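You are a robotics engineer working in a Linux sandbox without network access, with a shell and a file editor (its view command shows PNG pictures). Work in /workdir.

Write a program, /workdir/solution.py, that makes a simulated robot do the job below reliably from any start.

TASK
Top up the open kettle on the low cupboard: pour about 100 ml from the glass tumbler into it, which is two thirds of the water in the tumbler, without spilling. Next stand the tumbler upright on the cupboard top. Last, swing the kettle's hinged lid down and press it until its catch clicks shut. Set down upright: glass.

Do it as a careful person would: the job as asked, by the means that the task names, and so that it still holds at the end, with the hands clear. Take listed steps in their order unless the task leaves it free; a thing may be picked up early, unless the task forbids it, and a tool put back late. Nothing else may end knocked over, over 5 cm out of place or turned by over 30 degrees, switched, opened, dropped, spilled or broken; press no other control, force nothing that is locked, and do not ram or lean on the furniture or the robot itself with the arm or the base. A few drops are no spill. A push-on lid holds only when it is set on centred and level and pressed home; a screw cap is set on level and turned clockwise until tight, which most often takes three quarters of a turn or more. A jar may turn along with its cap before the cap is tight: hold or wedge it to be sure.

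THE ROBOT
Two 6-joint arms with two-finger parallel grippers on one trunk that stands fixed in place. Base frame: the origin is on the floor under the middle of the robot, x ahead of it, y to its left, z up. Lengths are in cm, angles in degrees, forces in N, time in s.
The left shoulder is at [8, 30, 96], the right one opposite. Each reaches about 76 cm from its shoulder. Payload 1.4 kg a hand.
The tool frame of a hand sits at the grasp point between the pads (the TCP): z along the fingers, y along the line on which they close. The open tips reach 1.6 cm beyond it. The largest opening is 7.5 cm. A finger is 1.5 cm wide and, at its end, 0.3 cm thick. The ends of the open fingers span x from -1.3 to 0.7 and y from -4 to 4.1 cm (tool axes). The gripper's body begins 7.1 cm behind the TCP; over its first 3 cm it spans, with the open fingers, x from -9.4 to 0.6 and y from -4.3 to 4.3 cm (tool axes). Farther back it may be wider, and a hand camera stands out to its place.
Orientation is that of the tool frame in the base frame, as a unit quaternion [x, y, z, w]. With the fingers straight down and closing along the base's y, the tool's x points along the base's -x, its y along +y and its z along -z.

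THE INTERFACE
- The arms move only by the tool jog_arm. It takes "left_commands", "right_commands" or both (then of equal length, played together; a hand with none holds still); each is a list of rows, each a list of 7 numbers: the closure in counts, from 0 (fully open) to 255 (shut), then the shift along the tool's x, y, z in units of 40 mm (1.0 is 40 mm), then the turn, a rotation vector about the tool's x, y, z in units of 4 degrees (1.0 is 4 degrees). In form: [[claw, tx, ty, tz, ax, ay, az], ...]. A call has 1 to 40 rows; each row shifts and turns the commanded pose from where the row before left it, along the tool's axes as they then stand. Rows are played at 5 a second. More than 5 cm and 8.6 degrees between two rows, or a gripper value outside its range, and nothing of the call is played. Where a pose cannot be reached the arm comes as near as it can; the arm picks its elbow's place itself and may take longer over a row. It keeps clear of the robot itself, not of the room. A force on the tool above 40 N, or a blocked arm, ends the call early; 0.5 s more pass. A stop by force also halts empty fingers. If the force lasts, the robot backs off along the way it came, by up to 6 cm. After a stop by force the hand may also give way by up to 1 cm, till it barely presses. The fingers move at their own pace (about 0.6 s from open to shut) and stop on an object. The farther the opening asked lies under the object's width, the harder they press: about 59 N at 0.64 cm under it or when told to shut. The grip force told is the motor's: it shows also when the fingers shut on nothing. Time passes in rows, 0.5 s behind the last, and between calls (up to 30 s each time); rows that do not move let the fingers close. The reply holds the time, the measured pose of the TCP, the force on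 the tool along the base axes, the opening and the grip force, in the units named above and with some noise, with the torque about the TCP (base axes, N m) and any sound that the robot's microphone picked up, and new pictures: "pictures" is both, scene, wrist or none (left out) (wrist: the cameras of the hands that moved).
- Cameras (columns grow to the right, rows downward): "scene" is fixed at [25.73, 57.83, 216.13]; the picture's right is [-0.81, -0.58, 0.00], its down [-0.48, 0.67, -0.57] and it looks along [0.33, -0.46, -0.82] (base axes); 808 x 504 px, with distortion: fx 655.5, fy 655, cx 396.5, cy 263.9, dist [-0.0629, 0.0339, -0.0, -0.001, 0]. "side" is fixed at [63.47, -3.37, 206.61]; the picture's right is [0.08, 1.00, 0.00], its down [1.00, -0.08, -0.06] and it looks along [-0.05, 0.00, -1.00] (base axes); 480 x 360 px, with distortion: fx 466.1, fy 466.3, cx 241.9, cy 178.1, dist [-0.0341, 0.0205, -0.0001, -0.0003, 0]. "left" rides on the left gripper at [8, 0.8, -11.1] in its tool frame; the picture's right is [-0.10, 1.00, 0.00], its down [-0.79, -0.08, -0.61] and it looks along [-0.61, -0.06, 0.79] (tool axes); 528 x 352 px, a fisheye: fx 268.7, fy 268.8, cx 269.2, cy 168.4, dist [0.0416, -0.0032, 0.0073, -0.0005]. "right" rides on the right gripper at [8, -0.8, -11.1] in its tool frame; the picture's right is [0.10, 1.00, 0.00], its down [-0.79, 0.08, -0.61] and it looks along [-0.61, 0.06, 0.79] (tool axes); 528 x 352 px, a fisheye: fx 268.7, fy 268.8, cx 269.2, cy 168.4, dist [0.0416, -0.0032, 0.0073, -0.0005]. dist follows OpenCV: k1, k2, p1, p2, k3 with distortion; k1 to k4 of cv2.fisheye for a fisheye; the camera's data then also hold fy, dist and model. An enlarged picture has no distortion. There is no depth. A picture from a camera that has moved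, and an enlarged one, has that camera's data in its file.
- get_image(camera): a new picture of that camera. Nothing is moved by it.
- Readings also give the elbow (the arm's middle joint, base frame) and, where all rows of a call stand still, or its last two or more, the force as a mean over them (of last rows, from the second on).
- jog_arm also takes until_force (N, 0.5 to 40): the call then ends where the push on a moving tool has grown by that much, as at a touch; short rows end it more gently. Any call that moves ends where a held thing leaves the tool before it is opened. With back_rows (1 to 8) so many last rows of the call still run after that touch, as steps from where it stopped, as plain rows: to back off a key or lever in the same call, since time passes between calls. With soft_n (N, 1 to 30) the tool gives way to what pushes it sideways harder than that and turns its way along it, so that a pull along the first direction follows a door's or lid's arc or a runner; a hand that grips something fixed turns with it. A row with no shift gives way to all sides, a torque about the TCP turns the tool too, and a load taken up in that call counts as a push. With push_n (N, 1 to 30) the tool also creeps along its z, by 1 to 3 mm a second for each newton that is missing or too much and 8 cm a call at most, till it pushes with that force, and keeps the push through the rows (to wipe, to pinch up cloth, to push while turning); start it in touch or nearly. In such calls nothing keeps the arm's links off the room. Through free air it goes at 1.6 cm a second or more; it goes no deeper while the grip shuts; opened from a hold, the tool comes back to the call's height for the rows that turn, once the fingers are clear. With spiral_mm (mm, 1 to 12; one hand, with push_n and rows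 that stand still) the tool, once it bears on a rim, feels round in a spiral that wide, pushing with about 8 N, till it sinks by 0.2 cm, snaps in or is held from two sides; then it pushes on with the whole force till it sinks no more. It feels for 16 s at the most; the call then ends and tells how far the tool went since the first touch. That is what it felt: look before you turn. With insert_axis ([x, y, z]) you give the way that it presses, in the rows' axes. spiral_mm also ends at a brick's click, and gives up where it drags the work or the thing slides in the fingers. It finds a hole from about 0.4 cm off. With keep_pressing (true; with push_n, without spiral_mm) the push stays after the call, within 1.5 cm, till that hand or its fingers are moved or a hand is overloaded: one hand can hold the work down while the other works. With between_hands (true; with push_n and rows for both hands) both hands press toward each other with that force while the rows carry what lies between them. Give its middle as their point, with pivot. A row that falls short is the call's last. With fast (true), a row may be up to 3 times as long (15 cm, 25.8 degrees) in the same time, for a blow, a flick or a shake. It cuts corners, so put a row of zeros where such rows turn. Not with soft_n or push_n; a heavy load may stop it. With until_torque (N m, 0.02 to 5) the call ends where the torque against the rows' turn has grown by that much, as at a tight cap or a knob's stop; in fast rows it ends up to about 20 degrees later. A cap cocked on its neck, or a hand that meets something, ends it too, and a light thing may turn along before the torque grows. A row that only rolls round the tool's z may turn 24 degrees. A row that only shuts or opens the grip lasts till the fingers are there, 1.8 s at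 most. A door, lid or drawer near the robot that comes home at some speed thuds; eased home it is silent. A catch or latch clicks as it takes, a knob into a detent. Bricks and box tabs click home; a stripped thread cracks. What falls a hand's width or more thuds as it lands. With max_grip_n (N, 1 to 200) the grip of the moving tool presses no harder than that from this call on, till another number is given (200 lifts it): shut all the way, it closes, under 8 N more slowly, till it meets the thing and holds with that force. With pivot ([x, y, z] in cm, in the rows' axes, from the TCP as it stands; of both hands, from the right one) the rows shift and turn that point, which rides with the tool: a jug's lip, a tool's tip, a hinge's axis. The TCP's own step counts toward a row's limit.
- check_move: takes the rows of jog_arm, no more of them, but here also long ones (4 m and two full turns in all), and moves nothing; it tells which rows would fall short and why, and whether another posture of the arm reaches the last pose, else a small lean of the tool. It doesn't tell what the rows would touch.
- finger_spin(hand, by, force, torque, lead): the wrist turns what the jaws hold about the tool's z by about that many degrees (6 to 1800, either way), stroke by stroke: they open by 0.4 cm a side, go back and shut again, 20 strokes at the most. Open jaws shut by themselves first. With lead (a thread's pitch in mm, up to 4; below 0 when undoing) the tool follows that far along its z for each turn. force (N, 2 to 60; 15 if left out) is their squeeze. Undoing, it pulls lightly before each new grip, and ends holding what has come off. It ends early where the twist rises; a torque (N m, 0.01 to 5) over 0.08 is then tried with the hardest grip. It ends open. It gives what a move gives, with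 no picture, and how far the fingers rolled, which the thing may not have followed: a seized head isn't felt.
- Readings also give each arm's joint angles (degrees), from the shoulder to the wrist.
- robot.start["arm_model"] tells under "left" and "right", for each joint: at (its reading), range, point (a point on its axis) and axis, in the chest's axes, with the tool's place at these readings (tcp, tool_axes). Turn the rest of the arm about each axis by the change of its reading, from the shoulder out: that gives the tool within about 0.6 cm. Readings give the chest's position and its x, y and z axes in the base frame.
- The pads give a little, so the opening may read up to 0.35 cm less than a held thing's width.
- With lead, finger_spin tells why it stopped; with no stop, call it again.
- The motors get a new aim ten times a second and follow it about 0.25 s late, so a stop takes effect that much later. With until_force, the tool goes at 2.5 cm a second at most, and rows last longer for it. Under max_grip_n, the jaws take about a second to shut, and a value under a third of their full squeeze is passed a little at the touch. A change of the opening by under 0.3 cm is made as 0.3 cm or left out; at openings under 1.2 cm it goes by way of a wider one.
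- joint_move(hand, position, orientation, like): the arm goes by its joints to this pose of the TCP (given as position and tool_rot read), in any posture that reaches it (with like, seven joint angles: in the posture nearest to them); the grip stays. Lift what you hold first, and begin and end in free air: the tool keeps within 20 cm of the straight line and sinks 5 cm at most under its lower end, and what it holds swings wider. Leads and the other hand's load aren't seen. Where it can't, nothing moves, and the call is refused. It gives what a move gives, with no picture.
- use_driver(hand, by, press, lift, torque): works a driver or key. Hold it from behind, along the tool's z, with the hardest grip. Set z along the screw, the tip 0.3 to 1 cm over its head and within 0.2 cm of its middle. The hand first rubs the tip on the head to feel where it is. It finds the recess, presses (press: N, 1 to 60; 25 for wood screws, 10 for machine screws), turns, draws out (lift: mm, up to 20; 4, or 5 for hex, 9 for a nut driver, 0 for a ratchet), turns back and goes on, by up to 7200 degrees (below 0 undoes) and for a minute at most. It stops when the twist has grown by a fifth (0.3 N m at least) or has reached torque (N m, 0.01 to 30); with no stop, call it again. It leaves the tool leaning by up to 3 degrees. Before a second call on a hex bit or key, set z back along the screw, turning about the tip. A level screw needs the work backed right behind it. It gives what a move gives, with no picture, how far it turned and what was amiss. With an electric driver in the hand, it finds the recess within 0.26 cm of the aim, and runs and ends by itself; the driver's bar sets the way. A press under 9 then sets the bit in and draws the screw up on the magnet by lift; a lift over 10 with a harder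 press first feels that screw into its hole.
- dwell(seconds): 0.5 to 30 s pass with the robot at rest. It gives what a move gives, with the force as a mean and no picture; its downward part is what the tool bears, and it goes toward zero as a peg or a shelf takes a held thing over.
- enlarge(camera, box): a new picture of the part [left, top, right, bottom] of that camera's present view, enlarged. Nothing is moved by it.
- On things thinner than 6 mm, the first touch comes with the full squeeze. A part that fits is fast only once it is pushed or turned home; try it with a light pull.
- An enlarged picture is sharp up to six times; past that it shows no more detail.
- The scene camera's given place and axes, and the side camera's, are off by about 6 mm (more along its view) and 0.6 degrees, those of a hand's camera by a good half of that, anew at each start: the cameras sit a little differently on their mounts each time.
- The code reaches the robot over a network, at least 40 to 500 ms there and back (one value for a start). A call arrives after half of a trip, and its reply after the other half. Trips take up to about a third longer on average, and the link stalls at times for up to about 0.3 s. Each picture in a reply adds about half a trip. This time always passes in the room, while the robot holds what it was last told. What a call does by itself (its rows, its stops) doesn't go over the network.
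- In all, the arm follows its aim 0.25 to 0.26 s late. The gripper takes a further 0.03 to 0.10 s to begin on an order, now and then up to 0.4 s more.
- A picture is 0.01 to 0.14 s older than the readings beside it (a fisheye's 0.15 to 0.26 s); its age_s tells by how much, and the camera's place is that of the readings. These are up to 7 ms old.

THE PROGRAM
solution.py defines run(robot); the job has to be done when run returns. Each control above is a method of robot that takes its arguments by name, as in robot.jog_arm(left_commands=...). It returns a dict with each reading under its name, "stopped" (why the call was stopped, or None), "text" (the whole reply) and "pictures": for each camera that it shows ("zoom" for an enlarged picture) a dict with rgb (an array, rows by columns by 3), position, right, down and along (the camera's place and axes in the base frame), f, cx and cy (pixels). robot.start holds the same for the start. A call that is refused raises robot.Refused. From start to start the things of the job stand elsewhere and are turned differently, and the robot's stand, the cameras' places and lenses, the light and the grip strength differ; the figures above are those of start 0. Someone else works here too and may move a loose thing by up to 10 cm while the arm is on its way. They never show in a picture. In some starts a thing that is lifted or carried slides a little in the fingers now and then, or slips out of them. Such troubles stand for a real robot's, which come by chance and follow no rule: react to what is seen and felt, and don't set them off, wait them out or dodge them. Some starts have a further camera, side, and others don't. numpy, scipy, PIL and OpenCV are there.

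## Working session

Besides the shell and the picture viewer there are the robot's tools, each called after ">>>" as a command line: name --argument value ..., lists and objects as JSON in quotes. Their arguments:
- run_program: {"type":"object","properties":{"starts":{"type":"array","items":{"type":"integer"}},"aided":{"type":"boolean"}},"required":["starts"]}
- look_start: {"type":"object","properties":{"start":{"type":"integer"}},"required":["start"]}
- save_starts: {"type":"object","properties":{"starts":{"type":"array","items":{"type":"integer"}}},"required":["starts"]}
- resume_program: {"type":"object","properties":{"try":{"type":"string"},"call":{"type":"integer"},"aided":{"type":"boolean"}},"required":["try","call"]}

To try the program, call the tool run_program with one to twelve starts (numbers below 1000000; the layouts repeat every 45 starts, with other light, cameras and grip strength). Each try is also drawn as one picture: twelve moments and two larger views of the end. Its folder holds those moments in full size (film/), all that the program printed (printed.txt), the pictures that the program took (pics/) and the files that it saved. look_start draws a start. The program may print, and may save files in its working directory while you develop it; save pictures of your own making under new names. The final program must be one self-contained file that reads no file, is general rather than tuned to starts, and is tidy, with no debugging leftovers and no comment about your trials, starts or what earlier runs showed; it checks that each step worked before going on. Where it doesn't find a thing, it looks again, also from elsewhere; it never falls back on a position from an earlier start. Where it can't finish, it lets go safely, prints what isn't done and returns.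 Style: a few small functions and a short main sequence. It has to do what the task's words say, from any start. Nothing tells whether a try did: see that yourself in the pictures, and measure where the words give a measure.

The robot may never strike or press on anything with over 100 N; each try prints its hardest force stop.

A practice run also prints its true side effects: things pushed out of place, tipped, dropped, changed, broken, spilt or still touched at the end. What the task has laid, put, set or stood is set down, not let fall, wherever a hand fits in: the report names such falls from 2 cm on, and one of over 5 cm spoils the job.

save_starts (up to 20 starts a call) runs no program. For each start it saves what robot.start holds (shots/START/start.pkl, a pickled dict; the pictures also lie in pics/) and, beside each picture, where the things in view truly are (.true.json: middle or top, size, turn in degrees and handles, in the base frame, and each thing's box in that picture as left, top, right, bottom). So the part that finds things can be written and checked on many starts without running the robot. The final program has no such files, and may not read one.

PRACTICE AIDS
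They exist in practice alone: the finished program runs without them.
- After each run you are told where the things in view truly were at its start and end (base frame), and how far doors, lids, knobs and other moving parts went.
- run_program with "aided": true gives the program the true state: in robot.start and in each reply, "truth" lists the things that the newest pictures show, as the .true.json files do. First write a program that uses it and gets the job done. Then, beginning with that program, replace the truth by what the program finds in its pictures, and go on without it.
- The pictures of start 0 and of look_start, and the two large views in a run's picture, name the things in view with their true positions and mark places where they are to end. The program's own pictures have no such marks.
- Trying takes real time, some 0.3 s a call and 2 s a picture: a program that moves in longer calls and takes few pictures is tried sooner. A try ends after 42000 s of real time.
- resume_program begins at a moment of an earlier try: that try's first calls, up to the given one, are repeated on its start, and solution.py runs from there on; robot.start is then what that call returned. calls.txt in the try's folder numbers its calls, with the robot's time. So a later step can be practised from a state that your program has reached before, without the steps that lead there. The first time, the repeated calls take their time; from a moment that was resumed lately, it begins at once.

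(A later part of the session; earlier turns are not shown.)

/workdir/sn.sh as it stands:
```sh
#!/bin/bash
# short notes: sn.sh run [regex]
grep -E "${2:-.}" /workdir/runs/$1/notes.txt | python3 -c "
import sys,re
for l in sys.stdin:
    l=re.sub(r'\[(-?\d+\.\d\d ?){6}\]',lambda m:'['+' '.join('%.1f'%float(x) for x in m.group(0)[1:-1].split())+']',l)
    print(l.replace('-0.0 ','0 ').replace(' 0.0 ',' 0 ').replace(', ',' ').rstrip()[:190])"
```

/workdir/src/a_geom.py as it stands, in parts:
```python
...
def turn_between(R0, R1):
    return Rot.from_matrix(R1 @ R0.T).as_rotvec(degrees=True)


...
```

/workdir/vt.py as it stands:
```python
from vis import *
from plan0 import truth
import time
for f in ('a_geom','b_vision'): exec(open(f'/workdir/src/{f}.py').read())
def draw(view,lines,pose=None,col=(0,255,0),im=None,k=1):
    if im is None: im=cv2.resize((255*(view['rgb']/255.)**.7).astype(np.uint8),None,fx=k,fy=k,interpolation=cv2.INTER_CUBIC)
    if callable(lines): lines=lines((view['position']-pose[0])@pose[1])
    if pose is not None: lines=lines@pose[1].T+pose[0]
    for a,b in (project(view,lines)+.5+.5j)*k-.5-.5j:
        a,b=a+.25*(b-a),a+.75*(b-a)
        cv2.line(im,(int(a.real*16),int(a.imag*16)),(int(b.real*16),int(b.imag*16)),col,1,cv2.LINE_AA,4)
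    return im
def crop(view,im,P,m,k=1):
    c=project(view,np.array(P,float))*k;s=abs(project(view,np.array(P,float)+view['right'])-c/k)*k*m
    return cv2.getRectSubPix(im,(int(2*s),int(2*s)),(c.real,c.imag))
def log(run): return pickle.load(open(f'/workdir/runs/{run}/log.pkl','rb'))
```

>>> run_program --starts '[14,24,6]' --aided true

```text
start 14: the program ran to its end; ended at 513 s after 218 calls; force stops 0; side effects: none; picture: runs/021_start14/film.png
truly, at the start (base frame, cm): brush glass middle [66.7, 26.2, 85.0], turned -45.0 degrees; kettle middle [72.0, -1.9, 89.8], turned 90.0 degrees; low cupboard top top [79.8, 0.0, 80.0], turned -90.0 degrees; kettle lid middle [71.9, 0.3, 105.6], turned to 81.9 degrees (shut 0.0, open 82.0); kettle base middle [83.0, -25.2, 81.1], turned -90.0 degrees
truly, at the end (base frame, cm): brush glass middle [65.6, 14.3, 85.0], turned -57.0 degrees; kettle middle [72.0, -1.9, 89.8], turned 90.0 degrees; low cupboard top top [79.8, 0.0, 80.0], turned -90.0 degrees; kettle lid middle [71.9, -4.7, 99.9], turned to -0.0 degrees (shut 0.0, open 82.0)
truly, parts that move: kettle lid turns from 0 (shut) to 82 (open) degrees: 81.9 at the start, -0 to 81.9 on the way, -0 at the end; kettle switch turns from 0 (shut) to 14 (open) degrees: -0 at the start, -0 to -0 on the way, 0 at the end; soap pump slides from 0 (shut) to 13 (open) mm: -0 at the start, -0 to -0 on the way, -0 at the end; left low cupboard door turns from 0 (shut) to 108 (open) degrees: 0 at the start, 0 to 0 on the way, -0 at the end
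Drawing back, as the right arm fell short (stopped in row 13 (right hand): the arm was blocked; the commanded pose is now the measured one)
Drawing back, as the right arm fell short (stopped in row 17 (right hand): the arm was blocked; the commanded pose is now the measured one)
Drawing back, as the right arm fell short (out of reach)
Drawing back, as the right arm fell short (stopped in row 13 (right hand): the arm was blocked; the commanded pose is now the measured one)
Poured about 97 ml of 155 ml; the tumbler stands.
The lid has clicked shut.

start 24: the program ran to its end; ended at 203 s after 114 calls; force stops 0; side effects: brush glass is still touched; picture: runs/021_start24/film.png
truly, at the start (base frame, cm): brush glass middle [74.1, 18.0, 85.0], turned -30.0 degrees; kettle middle [67.5, 0.2, 89.8], turned 85.0 degrees; low cupboard top top [79.8, 0.0, 80.0], turned -90.0 degrees; kettle lid middle [67.6, 2.4, 105.6], turned to 81.9 degrees (shut 0.0, open 82.0); kettle base middle [83.0, -25.2, 81.1], turned -90.0 degrees
truly, at the end (base frame, cm): brush glass middle [58.2, 2.5, 96.3], turned -6.0 degrees; kettle middle [67.4, 0.5, 89.8], turned 81.0 degrees; low cupboard top top [79.8, 0.0, 80.0], turned -90.0 degrees; kettle lid middle [67.7, 2.7, 105.6], turned to 81.9 degrees (shut 0.0, open 82.0); kettle switch middle [77.3, 1.4, 82.2], turned to 0.0 degrees (shut 0.0, open 14.0); egg bowl middle [88.5, 8.0, 83.4], turned 0.0 degrees; egg middle [88.8, 6.2, 82.8], turned -126.0 degrees; egg middle [89.0, 10.4, 82.8], turned -165.0 degrees; kettle base middle [83.0, -25.2, 81.1], turned -90.0 degrees; kettle base plug middle [98.8, -13.0, 95.0], turned -90.0 degrees; soap pump middle [93.8, 29.0, 102.5], slid to -0.0 (shut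 0.0, open 1.3); kettle base cord middle [95.4, -16.1, 83.1]
truly, parts that move: kettle lid turns from 0 (shut) to 82 (open) degrees: 81.9 at the start, 81.9 to 81.9 on the way, 81.9 at the end; kettle switch turns from 0 (shut) to 14 (open) degrees: -0 at the start, -0 to -0 on the way, 0 at the end; soap pump slides from 0 (shut) to 13 (open) mm: -0 at the start, -0 to -0 on the way, -0 at the end; left low cupboard door turns from 0 (shut) to 108 (open) degrees: 0 at the start, 0 to 0 on the way, -0 at the end
Drawing back, as the left arm fell short (stopped in row 13 (left hand): the arm was blocked; the commanded pose is now the measured one)
Drawing back, as the kettle is no longer under the tumbler
Drawing back, as the right arm fell short (out of reach)
Drawing back, as the right arm fell short (out of reach)
Not done: pouring, standing the tumbler down and shutting the lid, as the right arm fell short (out of reach).

start 6: the program ran to its end; ended at 235 s after 111 calls; force stops 0; side effects: none; picture: runs/021_start6/film.png
truly, at the start (base frame, cm): brush glass middle [56.5, 22.6, 85.0], turned -13.0 degrees; kettle middle [58.4, -10.4, 89.8], turned 177.0 degrees; low cupboard top top [69.8, -5.0, 80.0], turned -90.0 degrees; kettle lid middle [56.2, -10.4, 105.6], turned to 81.9 degrees (shut 0.0, open 82.0); kettle base middle [73.0, -30.2, 81.1], turned -90.0 degrees; kettle switch middle [56.5, -0.7, 82.2], turned to -0.0 degrees (shut 0.0, open 14.0)
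truly, at the end (base frame, cm): brush glass middle [54.4, 10.1, 85.0], turned -24.0 degrees; kettle middle [58.3, -10.4, 89.8], turned 177.0 degrees; low cupboard top top [69.8, -5.0, 80.0], turned -90.0 degrees; kettle lid middle [61.1, -10.6, 99.9], turned to -0.0 degrees (shut 0.0, open 82.0); kettle base middle [73.0, -30.2, 81.1], turned -90.0 degrees; kettle switch middle [56.5, -0.7, 82.2], turned to 0.0 degrees (shut 0.0, open 14.0)
truly, parts that move: kettle lid turns from 0 (shut) to 82 (open) degrees: 81.9 at the start, -0 to 82 on the way, -0 at the end; kettle switch turns from 0 (shut) to 14 (open) degrees: -0 at the start, -0 to -0 on the way, 0 at the end; soap pump slides from 0 (shut) to 13 (open) mm: -0 at the start, -0 to -0 on the way, -0 at the end; left low cupboard door turns from 0 (shut) to 108 (open) degrees: 0 at the start, 0 to 0 on the way, 0 at the end
Poured about 96 ml of 160 ml; the tumbler stands.
The lid has clicked shut.
```

```bash
cd /workdir && ./sn.sh 021_start14 | cut -c1-170 | head -120
```

```text
3 front scene 0.57 [62.50 -0.57 80.00] [0.13 0.57 0.57 0.57 0.57]
7 search tumbler scene 0.69 [69.36 25.67 80.00]
11 search kettle scene 0.65 [74.87 -6.01 80.00]
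12 search tumbler scene 0.68 [69.24 25.62 80.00]
12 room [69.24 25.62 80.00] 6.56 158.27 -9.33
15 look left 0.45 [-2.63 0.57 0.19] [-0.00 -0.36]
16 still 0.61 [-0.00 0.01 0.00]
16 appr -3.62 30 4.01
19 look left 0.34 [0.20 0.12 0.03] [-0.02 0.52]
20 still 0.59 [0.00 0.04 0.00]
20 appr -3.62 30 4.01
23 look left 0.34 [-0.02 -0.01 0.03] [0.12 0.02]
23 appr -3.62 30 4.01
26 at l t 45.40 miss [-0.1 0 0 0.1 0.1 -0.0] trim [0.4 0.1 0 -0.2 -0.2 0.1] p [66.84 26.27 85.75] true [66.7 26.2 85.0] 0
28 lifted l t 51.80 miss [-0.2 -0.1 0.7 0.1 -0.8 -0.0] trim [0.4 0.1 0 -0.2 -0.2 0.1] est [67.01 26.32 87.55] 0.86 true [66.8 26.3 87.1] 1 w 6.66
29 held 0.52 [0.07 -0.02 -0.24] [0.16 0.61 -0.28]
31 held 0.52 [0.03 0.03 -0.02] [-0.23 0.03 0.41]
34 over l t 70.50 miss [-0.2 0 0 0.1 0 -0.0] trim [0.2 -0.1 0.2 -0.2 -0.4 -0.0] est [63.70 13.64 86.78] 0.15 true [63.7 13.8 86.3] 1 w 6.66
35 down l t 74.30 miss [0.3 -0.1 -0.1 -0.3 -0.8 0.1] trim [0.2 -0.1 0.2 -0.2 -0.4 -0.0] est [63.21 13.69 85.32] 0.86 true [63.3 13.9 85.0] 0 w 6.66
36 open l t 77.50 miss [0.3 -0.1 -0.1 -0.4 -0.7 -0.0] trim [0.2 -0.1 0.2 -0.2 -0.4 -0.0] p [63.42 13.73 85.80] true [63.2 13.9 85.0] 0
39 search kettle scene 0.66 [72.19 -5.19 80.00]
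40 search tumbler scene 0.68 [63.33 13.80 80.00]
40 room [63.33 13.80 80.00] 6.56 158.27 1.71
43 look right 0.46 [-0.57 0.90 2.85] [-1.61 -3.12]
44 still 0.69 [-0.01 0.01 0.00]
44 appr 20.14 13 2.43
47 look right 0.31 [-0.68 -0.29 -0.14] [-1.29 -0.74]
48 still 0.71 [0.00 0.01 0.00]
48 appr 20.14 13 2.47
51 look right 0.24 [0.06 0.14 0.02] [-0.48 -0.34]
51 appr 20.14 13 2.47
59 at r t 121.30 miss [0.1 0 0.1 0.2 0 -0.0] trim [0.0 0.4 0.7 0.9 -0.8 -0.0] p [61.75 14.21 85.31] true [63.2 13.9 85.0] 0
61 lifted r t 127.90 miss [-0.2 -0.3 0 -0.5 0.3 0.1] trim [0.0 0.4 0.7 0.9 -0.8 -0.0] est [62.16 14.64 89.96] 0.56 true [63.5 14.1 87.8] 1 w 6.36
62 held 0.43 [-0.57 0.16 -0.22] [0.00 -2.48 2.33]
64 AGAIN the right arm fell short (stopped in row 13 (right hand): the arm was blocked; the commanded pose is now the measured one)
66 held 0.39 [0.09 0.11 -0.14] [-0.06 0.63 0.88]
67 over r t 142.30 miss [0.1 -0.1 0.1 0 -0.2 -0.2] trim [0.0 0 0.0 0 0.0 0.0] est [61.88 14.46 88.34] 0.21 true [63.6 14.1 85.8] 4 w 6.36
68 down r t 146.20 miss [0.1 -0.1 -0.3 -0.9 0.6 -0.2] trim [0.0 0 0.0 0 0.0 0.0] est [61.92 14.37 87.29] 1.11 true [63.6 14.1 85.1] 2 w 6.36
69 open r t 148.40 miss [0.1 0 0.2 -0.1 0.1 -0.1] trim [0.0 0 0.0 0 0.0 0.0] p [62.15 14.31 84.80] true [63.6 13.9 85.0] 0
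72 search kettle scene 0.65 [70.88 -4.65 80.00]
73 search tumbler scene 0.67 [62.35 14.30 80.00]
73 room [62.35 14.30 80.00] 6.60 159.19 1.87
76 look right 0.40 [0.69 0.25 1.85] [-0.23 -1.46]
77 still 0.68 [0.05 0.04 0.00]
77 appr 19.93 13 2.16
80 look right 0.35 [-0.57 -0.27 0.29] [-0.97 0.13]
81 still 0.69 [0.00 -0.02 0.00]
81 appr 19.93 13 2.49
86 look right 0.31 [-0.09 0.20 0.01] [-1.03 0.89]
86 appr 19.93 13 2.49
91 at r t 192.90 miss [-0.1 0 0.0 0.2 -0.2 0.1] trim [0.1 0.2 0.8 0.5 -0.9 0.1] p [62.26 14.25 85.32] true [63.6 13.9 85.0] 0
94 AGAIN the right arm fell short (stopped in row 17 (right hand): the arm was blocked; the commanded pose is now the measured one)
96 held 0.23 [-1.17 0.08 -1.16] [0.00 6.04 1.25]
97 over r t 209.40 miss [0.1 0 0 -0.2 -0.3 0.2] trim [0.0 0 0.0 0 0.0 0.0] est [62.26 14.39 88.35] 0.34 true [64.1 14.1 85.3] 6 w 6.36
98 down r t 213.30 miss [0.1 0.1 -1.1 -1.4 1.2 0.2] trim [0.0 0 0.0 0 0.0 0.0] est [62.15 14.20 87.94] 1.84 true [64.1 14.0 85.3] 7 w 6.36
100 AGAIN the right arm fell short (out of reach)
101 open r t 219.60 miss [0.0 0 0.0 0 0.0 0.0] trim [0.0 0 0.0 0 0.0 0.0] p [62.90 14.50 85.64] true [64.9 14.6 85.0] 0
104 search kettle scene 0.65 [70.96 -4.60 80.00]
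105 search tumbler scene 0.68 [63.63 15.05 80.00]
105 room [63.63 15.05 80.00] 6.64 160.10 1.01
110 look right 0.45 [0.06 -0.20 1.49] [0.93 -0.49]
111 still 0.70 [0.02 0.02 0.00]
111 appr 22.80 13 1.62
116 look right 0.36 [0.28 0.13 0.36] [-0.44 -0.08]
117 still 0.72 [0.02 -0.01 0.00]
117 appr 22.80 13 1.33
120 look right 0.35 [0.27 0.22 0.29] [-1.43 0.21]
120 appr 22.80 13 0.98
130 at r t 277.10 miss [0.0 0.1 0.1 0.3 0.1 -0.0] trim [0.4 0.3 3.2 -0.9 0.3 -0.1] p [64.14 15.00 85.59] true [64.9 14.6 85.0] 0
132 lifted r t 283.90 miss [-0.1 0.1 0.3 0.3 0.2 0.3] trim [0.4 0.3 3.2 -0.9 0.3 -0.1] est [64.40 15.08 89.89] 0.35 true [65.0 14.3 87.5] 0 w 6.39
133 held 0.12 [-0.52 0.14 -0.08] [-0.00 -3.33 1.07]
135 AGAIN the right arm fell short (stopped in row 13 (right hand): the arm was blocked; the commanded pose is now the measured one)
137 held 0.19 [0.43 0.09 -1.48] [-0.00 3.41 1.29]
139 over r t 301.90 miss [-0.1 -0.1 -0.1 -0.3 0.3 -0.0] trim [0.1 0 0.3 0.3 -0.2 -0.0] est [64.41 15.23 88.78] 0.44 true [65.0 14.5 86.4] 1 w 6.39
140 down r t 305.80 miss [0.1 0 0.1 0.2 0 0.1] trim [0.1 0 0.3 0.3 -0.2 -0.0] est [64.21 15.17 87.05] 0.22 true [64.8 14.3 85.0] 0 w 6.39
141 open r t 307.80 miss [0.1 0 0.2 0.2 -0.1 0.1] trim [0.1 0 0.3 0.3 -0.2 -0.0] p [64.04 15.06 85.50] true [64.8 14.3 85.0] 0
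144 search kettle scene 0.64 [71.50 -4.46 80.00]
145 search tumbler scene 0.67 [64.28 14.89 80.00]
145 room [64.28 14.89 80.00] 6.60 159.19 0.60
149 look right 0.45 [-0.78 -0.28 1.20] [1.56 -0.41]
150 still 0.71 [0.00 0.00 0.00]
150 appr 19.72 13 1.57
153 look right 0.32 [0.43 0.09 0.53] [-0.65 0.19]
154 still 0.70 [-0.01 0.02 0.00]
154 appr 19.72 13 1.19
157 look right 0.32 [-0.08 0.17 0.29] [-1.58 0.03]
157 appr 19.72 13 1.14
162 at r t 352.10 miss [-0.1 0 0.1 0.1 0.2 -0.1] trim [0.3 0.2 1.3 1.2 -1.3 -0.2] p [63.93 14.74 85.58] true [64.8 14.3 85.0] 0
164 lifted r t 358.80 miss [-0.1 0.1 0.9 0.3 -0.1 0.1] trim [0.3 0.2 1.3 1.2 -1.3 -0.2] est [64.10 14.79 89.21] 0.32 true [64.9 14.0 86.7] 1 w 6.36
165 held 0.12 [-0.41 0.25 -0.30] [0.00 -2.12 2.51]
167 search kettle scene 0.61 [71.42 -4.70 80.00]
167 way 60 80 [-2.50 2.00 4.50]
170 by r t 377.40 miss [-0.3 -0.5 -1.0 -0.6 1.4 -0.1] trim [0.3 0.2 1.3 1.2 -1.3 -0.2] est [68.00 -13.57 110.35] 1.49 true [68.4 -13.8 108.3] 3 w 6.36
171 held 0.52 [-0.01 0.18 -1.33] [0.00 3.94 1.95]
173 rdy r t 386.60 miss [-0.1 -0.2 -0.1 -0.3 0 -0.2] trim [0.1 0.1 0.7 0.3 -0.6 0.2] est [68.02 -12.98 109.19] 34.71 true [69.1 -13.2 107.2] 32 w 6.36
174 look right 0.36 [-0.10 0.07 1.53] [2.88 1.61]
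175 held 0.52 [-0.02 -0.03 -0.01] [0.01 0.06 0.23]
176 rdy r t 392.20 miss [0 -0.1 -0.3 -0.6 0.2 -0.1] trim [0.1 0.1 0.7 0.3 -0.6 0.2] est [68.05 -12.83 108.24] 34.47 true [69.2 -13.1 106.2] 34 w 6.36
177 look right 0.36 [0.29 0.44 0.01] [0.82 0.34]
178 held 0.52 [-0.01 -0.03 0.01] [0.00 -0.23 -0.10]
179 go35.1 r t 397.80 miss [0 -0.1 -0.1 -0.5 0 -0.3] trim [0.1 0.1 0.7 0.3 -0.6 0.2] est [68.42 -12.45 108.15] 34.57 true [69.5 -12.6 106.1] 34 w 6.36
179 end lee [1.01] 1.51
181 up r t 407.30 miss [-0.2 -0.4 0.7 0.3 -0.5 -0.7] trim [0.1 0.1 0.7 0.3 -0.6 0.2] est [68.43 -12.91 109.62] 0.61 true [69.8 -12.8 107.6] 1 w 6.36
182 held 0.52 [0.02 0.03 0.02] [-0.00 0.12 -0.01]
186 held 0.17 [-0.80 0.06 0.07] [-0.05 1.53 0.01]
192 over r t 442.60 miss [0 0.1 0.4 0.6 -0.1 0.3] trim [0.3 -0.1 1.1 0.6 -1.3 -0.3] est [64.03 14.78 88.30] 0.56 true [65.6 14.6 86.1] 3 w 6.36
193 down r t 446.40 miss [0.1 0.1 0.1 0.2 -0.1 0.2] trim [0.3 -0.1 1.1 0.6 -1.3 -0.3] est [63.91 14.72 87.11] 0.22 true [65.6 14.5 85.1] 2 w 6.36
194 open r t 448.60 miss [0.0 0.1 0 0.1 0.1 0.2] trim [0.3 -0.1 1.1 0.6 -1.3 -0.3] p [64.78 14.97 85.74] true [65.7 14.3 85.0] 0
197 search kettle scene 0.65 [70.36 -3.64 81.93]
198 search tumbler scene 0.71 [64.89 14.81 80.00]
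198 room [64.89 14.81 80.00] 3.12 57.68 0.18
198 poured 96.96 of 154.64 aim 101.55
199 search kettle scene 0.65 [71.33 -4.61 80.00]
202 look left 0.58 [0.93 -0.57 -0.15] [-1.09 0.18]
202 push left [1.00 -27.99 10.00]
207 lid0 l t 477.80 miss [0.0 0 0.1 0 -0.1 0.0] trim [0.2 0.1 -0.2 0.1 -0.2 0.3] lid 81.90 F [1.80 -0.40 2.00]
209 lid1 l t 485.00 miss [-0.4 -0.3 -1.4 0.1 1.0 -0.2] trim [0.2 0.1 -0.2 0.1 -0.2 0.3] lid 2.80 F [-1.60 0.70 1.70]
210 press10 l t 491.80 miss [-0.6 -0.2 -1.3 1.2 2.2 -0.2] trim [0.2 0.1 -0.2 0.1 -0.2 0.3] lid 2.70 F [-4.40 2.60 1.10]
211 press14 l t 498.40 miss [-0.4 0.2 -0.9 1.4 2.5 0.1] trim [0.2 0.1 -0.2 0.1 -0.2 0.3] lid -0.00 F [0.70 -0.10 0.00] heard=click
216 lid? 0.69 0.54
```

```bash
cd /workdir && ./sn.sh 021_start24 | cut -c1-170 | head -120; cat show.py
```

```text
3 front scene 0.56 [58.47 -2.19 80.00] [0.26 0.56 0.56 0.56 0.56]
7 search tumbler scene 0.68 [72.87 15.87 80.00]
11 search kettle scene 0.69 [65.93 -5.02 80.00]
12 search tumbler scene 0.68 [72.80 15.87 80.00]
12 room [72.80 15.87 80.00] 6.56 158.27 -6.92
15 look left 0.63 [0.90 1.62 -1.60] [1.93 -2.23]
16 still 0.55 [-0.10 0.06 0.00]
16 appr -25.66 30 1.15
19 look left 0.47 [0.79 0.60 -0.49] [0.19 -2.16]
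20 still 0.56 [-0.09 0.04 0.00]
20 appr -25.66 30 0.84
23 look left 0.42 [0.20 0.19 0.03] [0.23 -0.04]
23 appr -25.66 30 0.66
30 at l t 37.60 miss [-0.1 0 -0.3 0.2 0.4 -0.2] trim [0.5 -0.2 1.5 -0.5 -2.1 -0.1] p [75.05 17.95 84.47] true [74.1 18.0 85.0] 0
32 lifted l t 43.30 miss [-0.1 -0.1 0 0.0 -0.1 -0.3] trim [0.5 -0.2 1.5 -0.5 -2.1 -0.1] est [75.05 18.07 86.68] 0.11 true [73.1 18.0 88.4] 1 w 6.62
33 held 0.53 [-0.36 0.21 -0.01] [-0.27 2.45 0.47]
35 AGAIN the left arm fell short (stopped in row 13 (left hand): the arm was blocked; the commanded pose is now the measured one)
37 held 0.46 [0.62 -0.64 -1.49] [1.33 14.29 -2.84]
40 over l t 63.70 miss [0.0 -0.1 0 -0.1 0 0.0] trim [-0.7 0.1 -0.9 0.5 0.9 0.3] est [64.11 16.14 85.19] 0.11 true [62.5 16.2 86.4] 6 w 6.55
41 down l t 67.10 miss [0 0 -0.2 0 0.6 -0.1] trim [-0.7 0.1 -0.9 0.5 0.9 0.3] est [64.12 16.06 83.94] 0.57 true [62.5 16.2 85.2] 5 w 6.55
42 open l t 68.90 miss [0.0 0 0 -0.1 0.4 0.0] trim [-0.7 0.1 -0.9 0.5 0.9 0.3] p [64.06 16.27 83.89] true [62.0 16.3 85.0] 0
45 search kettle scene 0.69 [68.04 -2.87 80.00]
46 search tumbler scene 0.70 [62.82 16.39 80.00]
46 room [62.82 16.39 80.00] 6.66 161.00 1.42
49 look left 0.58 [-0.91 -0.37 -1.36] [1.12 -0.64]
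50 still 0.73 [0.01 -0.00 0.00]
50 appr -14.08 30 4.01
54 look left 0.45 [0.89 0.19 -0.33] [-0.02 -1.47]
55 still 0.70 [0.02 -0.04 0.00]
55 appr -14.08 30 4.01
58 look left 0.42 [-0.22 0.67 0.07] [0.50 1.13]
58 appr -14.08 30 4.01
60 at l t 95.10 miss [0 0.1 -0.2 -0.4 0 0.3] trim [-0.4 0.2 -0.4 0.6 0.8 -0.0] p [62.74 16.74 84.39] true [62.0 16.3 85.0] 0
62 lifted l t 100.70 miss [-0.1 0 0.0 -0.3 -0.3 0.1] trim [-0.4 0.2 -0.4 0.6 0.8 -0.0] est [62.86 16.78 86.69] 0.47 true [62.0 16.3 87.6] 1 w 6.55
63 held 0.57 [0.27 0.08 -0.14] [0.09 0.56 -0.16]
65 held 0.57 [0.04 0.03 -0.19] [-0.20 0.24 0.35]
67 over l t 113.40 miss [0.1 0.1 0 -0.1 0 0.2] trim [-0.5 0.2 -0.8 0.2 0.8 0.2] est [63.96 15.48 85.22] 0.09 true [63.5 15.1 86.3] 1 w 6.55
68 down l t 116.80 miss [0.2 -0.1 -0.2 -0.3 -0.6 0.2] trim [-0.5 0.2 -0.8 0.2 0.8 0.2] est [63.84 15.62 83.88] 0.67 true [63.4 15.1 85.0] 1 w 6.55
69 open l t 118.60 miss [0.2 -0.1 0.1 -0.3 -0.9 0.3] trim [-0.5 0.2 -0.8 0.2 0.8 0.2] p [64.14 15.41 84.19] true [63.4 15.0 85.0] 0
72 search kettle scene 0.69 [67.97 -2.50 80.00]
73 search tumbler scene 0.70 [64.16 15.48 80.00]
73 room [64.16 15.48 80.00] 6.58 158.28 0.64
77 look right 0.53 [-0.62 -0.61 -1.04] [3.36 2.17]
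78 still 0.70 [0.01 0.00 0.00]
78 appr 28.92 13 1.18
81 look right 0.40 [-0.02 -0.34 -0.29] [-1.21 0.50]
82 still 0.71 [-0.02 -0.04 0.00]
82 appr 28.92 13 1.18
86 look right 0.40 [0.03 -0.07 -0.09] [-0.90 -0.77]
86 appr 28.92 13 1.18
90 at r t 150.30 miss [0 0 0.1 0.1 -0.2 -0.1] trim [0.0 0 0 -0.1 -0.8 0.0] p [63.79 14.66 82.70] true [63.4 15.0 85.0] 0
92 lifted r t 156.10 miss [-0.4 -0.2 -0.5 -1.4 1.9 -0.0] trim [0.0 0 0 -0.1 -0.8 0.0] est [64.24 14.89 87.82] 2.42 true [63.3 14.9 85.0] 0 w 6.77
93 held 0.29 [0.38 -0.08 -1.09] [0.00 7.47 -0.88]
95 search kettle scene 0.62 [67.75 -3.25 80.00]
95 way 60 110 [-2.50 0.00 4.50]
98 by r t 172.70 miss [0 -0.1 0.1 0.2 0.5 -0.7] trim [0.0 0 0 -0.1 -0.8 0.0] est [71.12 -12.36 109.22] 0.52 true [70.4 -11.8 107.1] 0 w 6.77
99 held 0.34 [-1.56 0.03 -0.56] [0.46 12.60 2.03]
102 rdy r t 183.80 miss [-0.1 0 0.3 0 -0.6 -0.2] trim [-0.3 0.1 1.5 -0.6 -2.5 0.2] est [70.96 -11.65 108.74] 35.14 true [71.2 -13.2 106.2] 33 w 6.73
103 look right 0.33 [0.16 1.16 -0.29] [-0.33 1.73]
104 held 0.36 [0.03 -0.04 -0.14] [0.31 6.61 1.26]
106 rdy r t 190.70 miss [0.1 0 -0.4 0.1 0.2 -0.5] trim [-0.2 0.1 0.6 -0.6 -1.7 -0.1] est [70.80 -10.29 106.42] 35.47 true [70.9 -11.8 104.1] 34 w 6.73
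107 look right 0.18 [0.09 0.81 -0.01] [-0.09 -0.78]
107 AGAIN the kettle is no longer under the tumbler
110 AGAIN the right arm fell short (out of reach)
112 AGAIN the right arm fell short (out of reach)
from vt import *
import sys
for f in ('c_arm',): exec(open(f'/workdir/src/{f}.py').read())
run,h,a,b=sys.argv[1],sys.argv[2],int(sys.argv[3]),int(sys.argv[4])
L=log(run)
for i in range(a,b+1):
    n,kw,r=L[i]
    if n!='jog_arm' or h+'_commands' not in kw: continue
    p=np.array(r[h+'_position']);R=Rot.from_quat(r[h+'_tool_rot']).as_matrix()
    print(i,len(kw[h+'_commands']),'t',r['time'],p,'az %.0f pit %.0f'%(azimuth(R[:,2]),-np.degrees(np.arcsin(R[2,2]))),'sp %.1f'%linkage(np.array([6,30 if h=='left' else -30,96]),p,R)[2],np.delete(r[h+'_joint angles'],2).round().astype(int),'Fz',r[h+'_contact_force'][2],'w',r[h+'_grip_width'],r[h+'_gripper_force'],r.get('heard',''),(r['stopped'] or '')[:60],*[l[58:130] for l in r['text'].split('\n') if 'out of reach' in l])
```

```bash
cd /workdir && python3 show.py 021_start14 right 58 70; python3 show.py 021_start14 right 90 102;python3 show.py 021_start14 right 130 136; python3 show.py 021_start14 right 162 169; echo; python3 show.py 021_start24 left 28 38;  python3 show.py 021_start24 right 88 114
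```

```text
58 2 t 119.9 [61.73 14.16 85.17] az 20 pit -4 sp 5.0 [ 44  75  65 -54 114   0] Fz 1.5 w 7.5 0.1  
59 2 t 121.3 [61.75 14.21 85.31] az 20 pit -4 sp 5.0 [ 44  75  65 -54 114   0] Fz 0.0 w 7.5 0.1  
60 5 t 123.5 [61.67 14.36 85.36] az 20 pit -4 sp 4.9 [ 44  75  65 -54 114   0] Fz 0.5 w 6.36 57.7  
61 17 t 127.9 [61.98 14.58 88.46] az 20 pit -4 sp 5.0 [ 44  71  65 -51 114   1] Fz -5.8 w 6.36 57.1  
63 13 t 133.0 [61.7  14.09 88.78] az 20 pit 5 sp 4.9 [ 44  66  65 -35 114   0] Fz -1.7 w 6.36 56.7  stopped in row 13 (right hand): the arm was blocked; the com
65 12 t 137.9 [61.96 14.27 87.25] az 20 pit -1 sp 4.9 [ 44  71  65 -46 114   0] Fz -1.8 w 6.36 57.2  
67 12 t 142.3 [62.15 14.45 86.36] az 20 pit -2 sp 4.6 [ 44  73  63 -48 114  -2] Fz 1.1 w 6.36 57.0  
68 14 t 146.2 [62.22 14.39 85.32] az 20 pit -3 sp 4.5 [ 44  76  62 -51 114  -2] Fz 3.3 w 6.36 56.9  
69 5 t 148.4 [62.15 14.31 84.8 ] az 20 pit -2 sp 4.5 [ 44  76  62 -50 114  -2] Fz 1.7 w 7.44 0.0  
70 8 t 151.1 [54.72 11.06 83.78] az 20 pit 0 sp 4.6 [ 47  63  93 -65 117  -2] Fz -4.2 w 7.44 0.1  
90 5 t 191.5 [62.37 13.99 85.09] az 20 pit -5 sp 4.5 [ 43  77  62 -54 114   0] Fz 4.1 w 7.44 0.0  
91 2 t 192.9 [62.26 14.25 85.32] az 20 pit -5 sp 4.5 [ 44  77  62 -55 114   0] Fz 0.9 w 7.44 0.0  
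92 5 t 195.2 [62.2  14.33 85.34] az 20 pit -5 sp 4.5 [ 44  77  62 -55 113  -1] Fz 2.1 w 6.36 56.8  
93 17 t 200.1 [62.1  14.11 85.63] az 20 pit -2 sp 4.8 [ 44  74  64 -50 114  -1] Fz -0.7 w 6.36 56.6  stopped in row 17 (right hand): the arm was blocked; the com
95 12 t 205.0 [62.02 14.11 85.94] az 20 pit -3 sp 4.9 [ 44  74  64 -51 114  -1] Fz -4.3 w 6.36 55.9  
97 12 t 209.4 [62.92 14.61 85.76] az 19 pit -11 sp 3.3 [ 44  83  55 -60 114  -4] Fz -0.4 w 6.36 57.0  
98 14 t 213.3 [62.88 14.48 85.38] az 19 pit -13 sp 3.1 [ 44  85  54 -63 114  -4] Fz 5.6 w 6.36 56.4  
99 5 t 216.0 [62.9  14.5  85.64] az 19 pit -13 sp 3.1 [ 44  84  54 -63 114  -4] Fz 0.7 w 7.47 0.1    row 1 (row 1: the arm can't take that pose from this posture; short by 
101 5 t 219.6 [62.9  14.5  85.64] az 19 pit -13 sp 3.1 [ 44  84  54 -63 114  -4] Fz 0.1 w 7.47 0.1  
102 8 t 222.3 [55.11 11.34 82.37] az 19 pit -14 sp 0.3 [ 47  77  84 -87 117  -6] Fz -2.8 w 7.47 0.1  
130 2 t 277.1 [64.14 15.   85.59] az 23 pit -6 sp 2.9 [ 42  82  52 -51 109  -1] Fz 3.7 w 7.47 0.1  
131 5 t 279.5 [64.15 15.17 85.6 ] az 22 pit -7 sp 2.8 [ 42  82  52 -51 110  -1] Fz 3.4 w 6.39 57.1  
132 17 t 283.9 [64.22 15.   88.39] az 22 pit -6 sp 3.2 [ 42  77  55 -49 110  -1] Fz -4.0 w 6.39 57.2  
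134 13 t 289.1 [63.7  14.52 89.3 ] az 23 pit 0 sp 3.9 [ 42  71  59 -39 110  -1] Fz -1.7 w 6.39 57.0  stopped in row 13 (right hand): the arm was blocked; the com
136 12 t 294.0 [64.12 15.02 88.47] az 23 pit -6 sp 3.3 [ 42  76  55 -48 109  -1] Fz -3.3 w 6.39 56.2  
162 2 t 352.1 [63.93 14.74 85.58] az 20 pit -7 sp 2.9 [ 43  82  53 -52 113  -1] Fz 0.2 w 7.5 0.0  
163 5 t 354.4 [63.83 14.85 85.56] az 20 pit -7 sp 2.9 [ 43  82  53 -52 113  -1] Fz 1.2 w 6.36 57.6  
164 17 t 358.8 [63.91 14.71 87.71] az 19 pit -7 sp 3.2 [ 43  78  55 -50 113  -1] Fz -7.2 w 6.36 56.7  
166 13 t 363.5 [64.13 14.88 92.82] az 19 pit -7 sp 3.4 [ 43  72  56 -45 114  -1] Fz -6.7 w 6.36 56.9  
168 12 t 368.5 [55.59 14.82 93.14] az 19 pit -7 sp 5.7 [ 49  58  84 -60 120  -2] Fz -5.0 w 6.36 57.1  
169 21 t 373.8 [ 55.81 -13.61 108.03] az 20 pit -7 sp 7.5 [ 17   9 125 -51  88   2] Fz -4.0 w 6.36 56.9  

28 2 t 35.5 [75.12 17.92 84.47] az -24 pit 33 sp 0.3 [  7  76  29  19  76 -12] Fz 0.0 w 7.49 0.0  
29 2 t 36.6 [74.76 17.97 83.96] az -24 pit 34 sp 0.5 [  7  75  33  17  76 -12] Fz -1.4 w 7.49 0.0  
30 2 t 37.6 [75.05 17.95 84.47] az -24 pit 33 sp 0.5 [  7  75  32  16  76 -12] Fz -0.3 w 7.49 0.0  
31 5 t 39.4 [75.1  18.04 84.52] az -24 pit 33 sp 0.4 [  7  76  31  17  76 -12] Fz -0.7 w 6.62 52.4  
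32 16 t 43.3 [75.05 18.07 87.18] az -24 pit 33 sp -0.0 [  7  77  22  25  76 -12] Fz -4.0 w 6.62 53.0  
34 13 t 50.2 [58.23 18.58 85.44] az -24 pit 37 sp 13.8 [ 10  34 106 -12  79 -11] Fz -3.8 w 6.62 53.0  stopped in row 13 (left hand): the arm was blocked; the comm
36 12 t 54.3 [64.33 15.99 87.74] az -12 pit 29 sp 11.6 [ 14  41  93 -15  92  -2] Fz -2.5 w 6.55 48.3  
38 12 t 57.7 [64.65 16.16 86.12] az -12 pit 15 sp 8.8 [ 14  45 104 -44  92  -5] Fz -1.3 w 6.55 48.3  
88 7 t 147.7 [63.88 14.79 84.63] az 29 pit 15 sp 2.2 [ 40  74  48 -18 101   2] Fz 2.6 w 7.49 0.1  
89 5 t 149.3 [63.9  14.6  83.05] az 29 pit 2 sp 3.5 [ 40  78  56 -43 101   0] Fz 3.9 w 7.49 0.1  
90 2 t 150.3 [63.79 14.66 82.7 ] az 29 pit 2 sp 3.4 [ 40  79  56 -43 101   0] Fz 3.9 w 7.49 0.0  
91 5 t 152.1 [63.76 14.71 82.72] az 29 pit 2 sp 3.4 [ 40  79  56 -43 101   0] Fz 2.6 w 6.48 52.8  
92 17 t 156.1 [64.12 14.83 86.31] az 29 pit -1 sp 3.6 [ 40  75  58 -44 101  -1] Fz -0.2 w 6.77 53.4  
94 14 t 160.0 [64.47 14.91 90.04] az 29 pit -5 sp 3.7 [ 40  73  58 -46 101  -1] Fz -3.5 w 6.77 52.6  
96 13 t 164.1 [52.04 14.7  90.11] az 29 pit -5 sp 4.4 [ 50  55  96 -67 111  -2] Fz -3.4 w 6.77 52.6  
97 21 t 168.9 [ 51.95 -12.02 107.97] az 50 pit -6 sp 7.5 [  8   9 124 -51  48   6] Fz -1.8 w 6.77 52.7  
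98 16 t 172.7 [ 71.35 -12.05 108.19] az 51 pit -6 sp 4.0 [  5  51  60 -29  45   6] Fz -2.4 w 6.77 52.5  
100 20 t 177.8 [ 71.8  -12.63 105.74] az 56 pit 2 sp 3.7 [  5  51  58 -15  40 -32] Fz -2.8 w 6.73 49.6  
101 12 t 180.8 [ 71.8  -12.53 106.34] az 56 pit 2 sp 3.7 [  5  50  57 -15  40 -33] Fz -2.2 w 6.73 50.3  
102 12 t 183.8 [ 71.7  -12.48 106.62] az 56 pit 2 sp 3.6 [  5  50  57 -14  39 -33] Fz -6.1 w 6.73 49.8  
105 12 t 187.7 [ 71.3  -11.19 105.13] az 60 pit -3 sp 4.5 [  6  53  62 -30  36 -30] Fz -1.3 w 6.73 49.8  
106 12 t 190.7 [ 71.34 -11.13 104.42] az 60 pit -3 sp 4.6 [  6  53  62 -31  36 -30] Fz -2.0 w 6.73 50.4  
108 12 t 194.2 [ 59.89 -11.04 103.57] az 60 pit -2 sp 5.6 [  7  29 106 -49  38 -30] Fz -3.4 w 6.73 49.8  
109 20 t 196.4 [60.01  3.48 96.03] az 46 pit -19 sp 0.8 [ 28  55  99 -84  73 -15] Fz -0.6 w 6.66 46.7    row 8 (row 8: joint 4 at its end (1 is at the shoulder); short by 1.7 c
111 12 t 199.1 [60.14  3.64 95.8 ] az 46 pit -19 sp 1.0 [ 28  55  98 -83  73 -15] Fz -6.2 w 6.66 47.1    row 5 (row 5: joint 4 at its end (1 is at the shoulder); short by 0.5 c
113 12 t 201.6 [60.2   3.87 96.58] az 47 pit -19 sp 1.1 [ 29  55  98 -83  73 -15] Fz -6.8 w 6.66 47.1    row 4 (row 4: joint 4 at its end (1 is at the shoulder); short by 0.6 c
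```

```bash
cd /workdir && cat leads.py; python3 - <<'E'
from vt import *
L=log('021_start14')
for i in (61,63,93,134,164,166):
    n,kw,r=L[i]; rows=np.array(kw['right_commands']); print(i,len(rows),r['time']); print(np.round(rows[:,1:]*4,2).tolist()); print(r['text'][:700] if i==63 else '')
E
```

```text
from vt import *
import sys
def leads(run,h):
    L=log(run);rd=lambda r:(np.array(r[h+'_position']),Rot.from_quat(r[h+'_tool_rot']).as_matrix())
    p,R=rd(L[0][2]);ok=True;out=[]
    for i,(n,kw,r) in enumerate(L[1:],1):
        rows=kw.get(h+'_commands')
        if not rows: continue
        hist=[]
        for row in rows:
            p=p+R@np.array(row[1:4])*4;R=R@Rot.from_rotvec(np.array(row[4:])*4,degrees=True).as_matrix();hist.append(p)
        q,Q=rd(r)
        if 'out of reach' in r['text']: ok=False
        out.append((i,len(rows),ok,np.linalg.norm(p-q),np.linalg.norm(turn_between(Q,R)),max(x[2] for x in hist)-q[2],r['stopped'] and r['stopped'][:60],r[h+'_joint angles'],r[h+'_contact_force']))
        if r['stopped']: p,R=q,Q;ok=True
    return out
if __name__=='__main__':
  for run in sys.argv[1:]:
    for h in('left','right'):
        for o in leads(run,h):
            if o[2] and (o[3]>6 or o[6]): print(run,h,o[0],o[1],'lead %.1f rot %.1f peak %.1f'%o[3:6],*o[6:])
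61 17 127.9
[[-0.23, 0.02, 0.03, -0.0, -0.22, 0.1], [-0.66, 0.05, 0.1, -0.01, -0.65, 0.28], [-1.04, 0.09, 0.17, -0.01, -1.02, 0.44], [-1.33, 0.12, 0.24, -0.01, -1.31, 0.57], [-1.51, 0.15, 0.31, -0.02, -1.49, 0.65], [-1.56, 0.18, 0.36, -0.02, -1.55, 0.68], [-1.49, 0.19, 0.39, -0.02, -1.49, 0.65], [-1.29, 0.18, 0.37, -0.01, -1.31, 0.57], [-1.0, 0.15, 0.31, -0.01, -1.02, 0.44], [-0.63, 0.1, 0.21, -0.01, -0.65, 0.28], [-0.21, 0.04, 0.07, -0.0, -0.22, 0.1], [0.2, -0.03, -0.07, 0.0, 0.24, -0.1], [0.53, -0.09, -0.19, 0.01, 0.65, -0.29], [0.73, -0.12, -0.25, 0.01, 0.89, -0.39], [0.74, -0.11, -0.24, 0.01, 0.89, -0.39], [0.54, -0.08, -0.17, 0.01, 0.65, -0.29], [0.2, -0.03, -0.06, 0.0, 0.24, -0.1]]

63 13 133.0
[[-0.36, 0.04, 0.09, -0.0, -0.05, -0.04], [-1.02, 0.1, 0.27, -0.0, -0.15, -0.11], [-1.48, 0.14, 0.39, -0.0, -0.22, -0.16], [-1.64, 0.16, 0.44, -0.0, -0.25, -0.17], [-1.47, 0.14, 0.4, -0.0, -0.22, -0.16], [-1.02, 0.09, 0.28, -0.0, -0.15, -0.11], [-0.36, 0.03, 0.1, -0.0, -0.05, -0.04], [0.2, -0.02, -0.05, -0.0, 0.24, -0.1], [0.56, -0.06, -0.15, -0.01, 0.65, -0.28], [0.76, -0.08, -0.19, -0.01, 0.89, -0.39], [0.77, -0.07, -0.18, -0.01, 0.89, -0.39], [0.56, -0.05, -0.12, -0.01, 0.65, -0.28], [0.21, -0.02, -0.04, -0.0, 0.24, -0.1]]
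time: 133.0
left_position: [30.95, 35.87, 88.76]
left_tool_rot: [-0.129, 0.977, 0.018, 0.167]
left_contact_force: [-0.5, 0.7, 0.3]
left_ft_torque: [0.01, 0.01, -0.03]
left_grip_width: 7.5
left_gripper_force: 0.0
left_joint angles: [-13.5, -7.9, 0.0, 133.2, 35.4, 90.0, 1.5]
left_elbow: [4.41, 29.6, 122.09]
right_position: [61.7, 14.09, 88.78]
right_tool_rot: [-0.142, 0.723, 0.104, 0.667]
right_contact_force: [0.4, 1.2, -1.7]
right_ft_torque: [0.06, -0.04, 0.0]
right_grip_width: 6.36
right_gripper_force: 56.7
right_joint angles: [43.8, 66.0, 0.0, 64.6, -35.2, 113.6, -0.1]
right_elbow: [24.91, -11.91, 106.7]
right joints allow a turn about the tool's z of: [110.0, -110.0]
chest position: [0.01,
93 17 200.1
[[-0.23, 0.01, 0.04, 0.0, -0.22, 0.1], [-0.66, 0.04, 0.11, 0.01, -0.65, 0.28], [-1.04, 0.07, 0.19, 0.01, -1.02, 0.45], [-1.33, 0.1, 0.27, 0.01, -1.31, 0.58], [-1.51, 0.13, 0.34, 0.01, -1.49, 0.66], [-1.56, 0.15, 0.4, 0.01, -1.56, 0.69], [-1.48, 0.17, 0.42, 0.01, -1.49, 0.66], [-1.29, 0.16, 0.4, 0.01, -1.31, 0.58], [-0.99, 0.14, 0.34, 0.01, -1.02, 0.45], [-0.63, 0.09, 0.22, 0.01, -0.65, 0.28], [-0.21, 0.03, 0.08, 0.0, -0.22, 0.1], [0.19, -0.03, -0.07, -0.0, 0.24, -0.11], [0.53, -0.08, -0.2, -0.01, 0.65, -0.29], [0.73, -0.11, -0.26, -0.01, 0.89, -0.39], [0.73, -0.1, -0.25, -0.01, 0.89, -0.39], [0.54, -0.07, -0.18, -0.01, 0.65, -0.29], [0.2, -0.03, -0.06, -0.0, 0.24, -0.11]]

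134 13 289.1
[[-0.4, 0.02, 0.08, 0.0, -0.18, 0.06], [-1.12, 0.06, 0.23, 0.01, -0.51, 0.18], [-1.62, 0.09, 0.35, 0.01, -0.74, 0.26], [-1.79, 0.11, 0.42, 0.01, -0.82, 0.29], [-1.6, 0.11, 0.4, 0.01, -0.74, 0.26], [-1.11, 0.08, 0.29, 0.01, -0.51, 0.18], [-0.39, 0.03, 0.11, 0.0, -0.18, 0.06], [0.21, -0.02, -0.06, -0.0, 0.25, -0.09], [0.56, -0.05, -0.16, -0.01, 0.67, -0.24], [0.77, -0.06, -0.22, -0.01, 0.92, -0.32], [0.78, -0.06, -0.2, -0.01, 0.92, -0.32], [0.57, -0.04, -0.14, -0.01, 0.67, -0.24], [0.21, -0.01, -0.05, -0.0, 0.25, -0.09]]

164 17 358.8
[[-0.23, 0.01, 0.04, 0.0, -0.22, 0.1], [-0.67, 0.04, 0.13, 0.01, -0.65, 0.28], [-1.05, 0.07, 0.21, 0.02, -1.03, 0.44], [-1.35, 0.11, 0.3, 0.02, -1.32, 0.57], [-1.53, 0.14, 0.38, 0.03, -1.51, 0.65], [-1.58, 0.16, 0.43, 0.03, -1.57, 0.68], [-1.5, 0.17, 0.46, 0.03, -1.51, 0.65], [-1.3, 0.16, 0.44, 0.02, -1.32, 0.57], [-1.0, 0.14, 0.36, 0.02, -1.03, 0.44], [-0.63, 0.09, 0.24, 0.01, -0.65, 0.28], [-0.22, 0.03, 0.09, 0.0, -0.22, 0.1], [0.2, -0.03, -0.08, -0.0, 0.24, -0.1], [0.54, -0.08, -0.21, -0.01, 0.66, -0.28], [0.74, -0.11, -0.28, -0.02, 0.9, -0.39], [0.74, -0.1, -0.27, -0.02, 0.9, -0.39], [0.55, -0.07, -0.19, -0.01, 0.66, -0.28], [0.2, -0.02, -0.07, -0.0, 0.24, -0.1]]

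166 13 363.5
[[-0.39, 0.04, 0.1, 0.0, -0.18, 0.08], [-1.1, 0.1, 0.28, 0.01, -0.5, 0.22], [-1.59, 0.15, 0.42, 0.01, -0.72, 0.31], [-1.75, 0.18, 0.49, 0.01, -0.8, 0.35], [-1.57, 0.17, 0.46, 0.01, -0.72, 0.31], [-1.08, 0.12, 0.33, 0.01, -0.5, 0.22], [-0.39, 0.05, 0.12, 0.0, -0.18, 0.08], [0.2, -0.03, -0.07, -0.0, 0.24, -0.1], [0.55, -0.07, -0.19, -0.01, 0.66, -0.28], [0.75, -0.09, -0.25, -0.02, 0.9, -0.39], [0.76, -0.09, -0.23, -0.02, 0.9, -0.39], [0.56, -0.06, -0.16, -0.01, 0.66, -0.28], [0.2, -0.02, -0.06, -0.0, 0.24, -0.1]]
```

```bash
cd /workdir && cat > leads2.py <<'E'
from vt import *
import sys
def leads(run,h):
    L=log(run);rd=lambda r:(np.array(r[h+'_position']),Rot.from_quat(r[h+'_tool_rot']).as_matrix())
    p,R=rd(L[0][2]);ok=True;out=[]
    for i,(n,kw,r) in enumerate(L[1:],1):
        rows=kw.get(h+'_commands')
        if not rows: continue
        p0=p
        for row in rows:
            p=p+R@np.array(row[1:4])*4;R=R@Rot.from_rotvec(np.array(row[4:])*4,degrees=True).as_matrix()
        q,Q=rd(r)
        if 'out of reach' in r['text']: ok=False
        out.append((i,len(rows),ok,p.copy(),q,np.linalg.norm(p-q),np.linalg.norm(turn_between(Q,R)),r['stopped'] and r['stopped'][:22],r['time']-L[i-1][2]['time']-.2*len(rows),p-p0))
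        if r['stopped']: p,R=q,Q;ok=True
    return out
if __name__=='__main__':
    run,h,a,b=sys.argv[1],sys.argv[2],int(sys.argv[3]),int(sys.argv[4])
    for o in leads(run,h):
        if a<=o[0]<=b: print(o[0],o[1],o[2],'cmd',o[3].round(1),'at',o[4].round(1),'lead %.1f rot %.1f'%o[5:7],o[7] or '','dt %.1f'%o[8])
E
python3 leads2.py 021_start14 right 52 68; python3 leads2.py 021_start14 right 88 98; python3 leads2.py 021_start14 right 160 194;  python3 leads2.py 021_start24 left 28 38; python3 - <<'E'
from vt import *
L=log('021_start14');print(L[63][2]['text'][700:]); print(L[99][2]['text'][:1500][-900:])
E
```

```text
 -0.01, 96.01]
chest axes: [[1.0, 0.0, -0.0001], [0.0, 1.0, 0.0], [0.0001, 0.0, 1.0]]
stops so far: 1
stopped in row 13 (right hand): the arm was blocked; the commanded pose is now the measured one
 -0.8, -0.2]
left_mean force: [-0.36, -0.1, -0.21]
left_ft_torque: [-0.03, 0.01, 0.0]
left_grip_width: 7.5
left_gripper_force: 0.2
left_joint angles: [-13.5, -7.9, 0.0, 133.1, 35.4, 90.0, 1.5]
left_elbow: [4.39, 29.6, 122.2]
right_position: [62.9, 14.5, 85.64]
right_tool_rot: [-0.095, 0.613, 0.142, 0.771]
right_contact_force: [0.2, 0.1, 0.7]
right_mean force: [0.04, 0.0, 0.17]
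right_ft_torque: [-0.05, -0.01, -0.01]
right_grip_width: 7.47
right_gripper_force: 0.1
right_joint angles: [43.6, 84.4, 0.0, 54.0, -63.0, 113.7, -4.3]
right_elbow: [26.5, -10.49, 98.59]
right hand out of reach, approached as far as the arm can: row 1 (row 1: the arm can't take that pose from this posture; short by 0.0 cm and 6.0 degrees)
right joints allow a turn about the tool's z of: [120.0, -70.0]
chest position: [-0.0, -0.01, 96.01]
chest axes: [[1.0, 0.0, 0.0], [0.0, 1.0, 0.0], [0.0, 0.0, 1.0]]
stops so far: 2Traceback (most recent call last):
  File "/workdir/leads2.py", line 19, in <module>
    for o in leads(run,h):
             ~~~~~^^^^^^^
  File "/workdir/leads2.py", line 14, in leads
    out.append((i,len(rows),ok,p.copy(),q,np.linalg.norm(p-q),np.linalg.norm(turn_between(Q,R)),r['stopped'] and r['stopped'][:22],r['time']-L[i-1][2]['time']-.2*len(rows),p-p0))
                                                                                                                                             ~~~~~~~~~^^^^^^^^
KeyError: 'time'
Traceback (most recent call last):
  File "/workdir/leads2.py", line 19, in <module>
    for o in leads(run,h):
             ~~~~~^^^^^^^
  File "/workdir/leads2.py", line 14, in leads
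    out.append((i,len(rows),ok,p.copy(),q,np.linalg.norm(p-q),np.linalg.norm(turn_between(Q,R)),r['stopped'] and r['stopped'][:22],r['time']-L[i-1][2]['time']-.2*len(rows),p-p0))
                                                                                                                                             ~~~~~~~~~^^^^^^^^
KeyError: 'time'
Traceback (most recent call last):
  File "/workdir/leads2.py", line 19, in <module>
    for o in leads(run,h):
             ~~~~~^^^^^^^
  File "/workdir/leads2.py", line 14, in leads
    out.append((i,len(rows),ok,p.copy(),q,np.linalg.norm(p-q),np.linalg.norm(turn_between(Q,R)),r['stopped'] and r['stopped'][:22],r['time']-L[i-1][2]['time']-.2*len(rows),p-p0))
                                                                                                                                             ~~~~~~~~~^^^^^^^^
KeyError: 'time'
Traceback (most recent call last):
  File "/workdir/leads2.py", line 19, in <module>
    for o in leads(run,h):
             ~~~~~^^^^^^^
  File "/workdir/leads2.py", line 14, in leads
    out.append((i,len(rows),ok,p.copy(),q,np.linalg.norm(p-q),np.linalg.norm(turn_between(Q,R)),r['stopped'] and r['stopped'][:22],r['time']-L[i-1][2]['time']-.2*len(rows),p-p0))
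                                                                                                                                             ~~~~~~~~~^^^^^^^^
KeyError: 'time'
```

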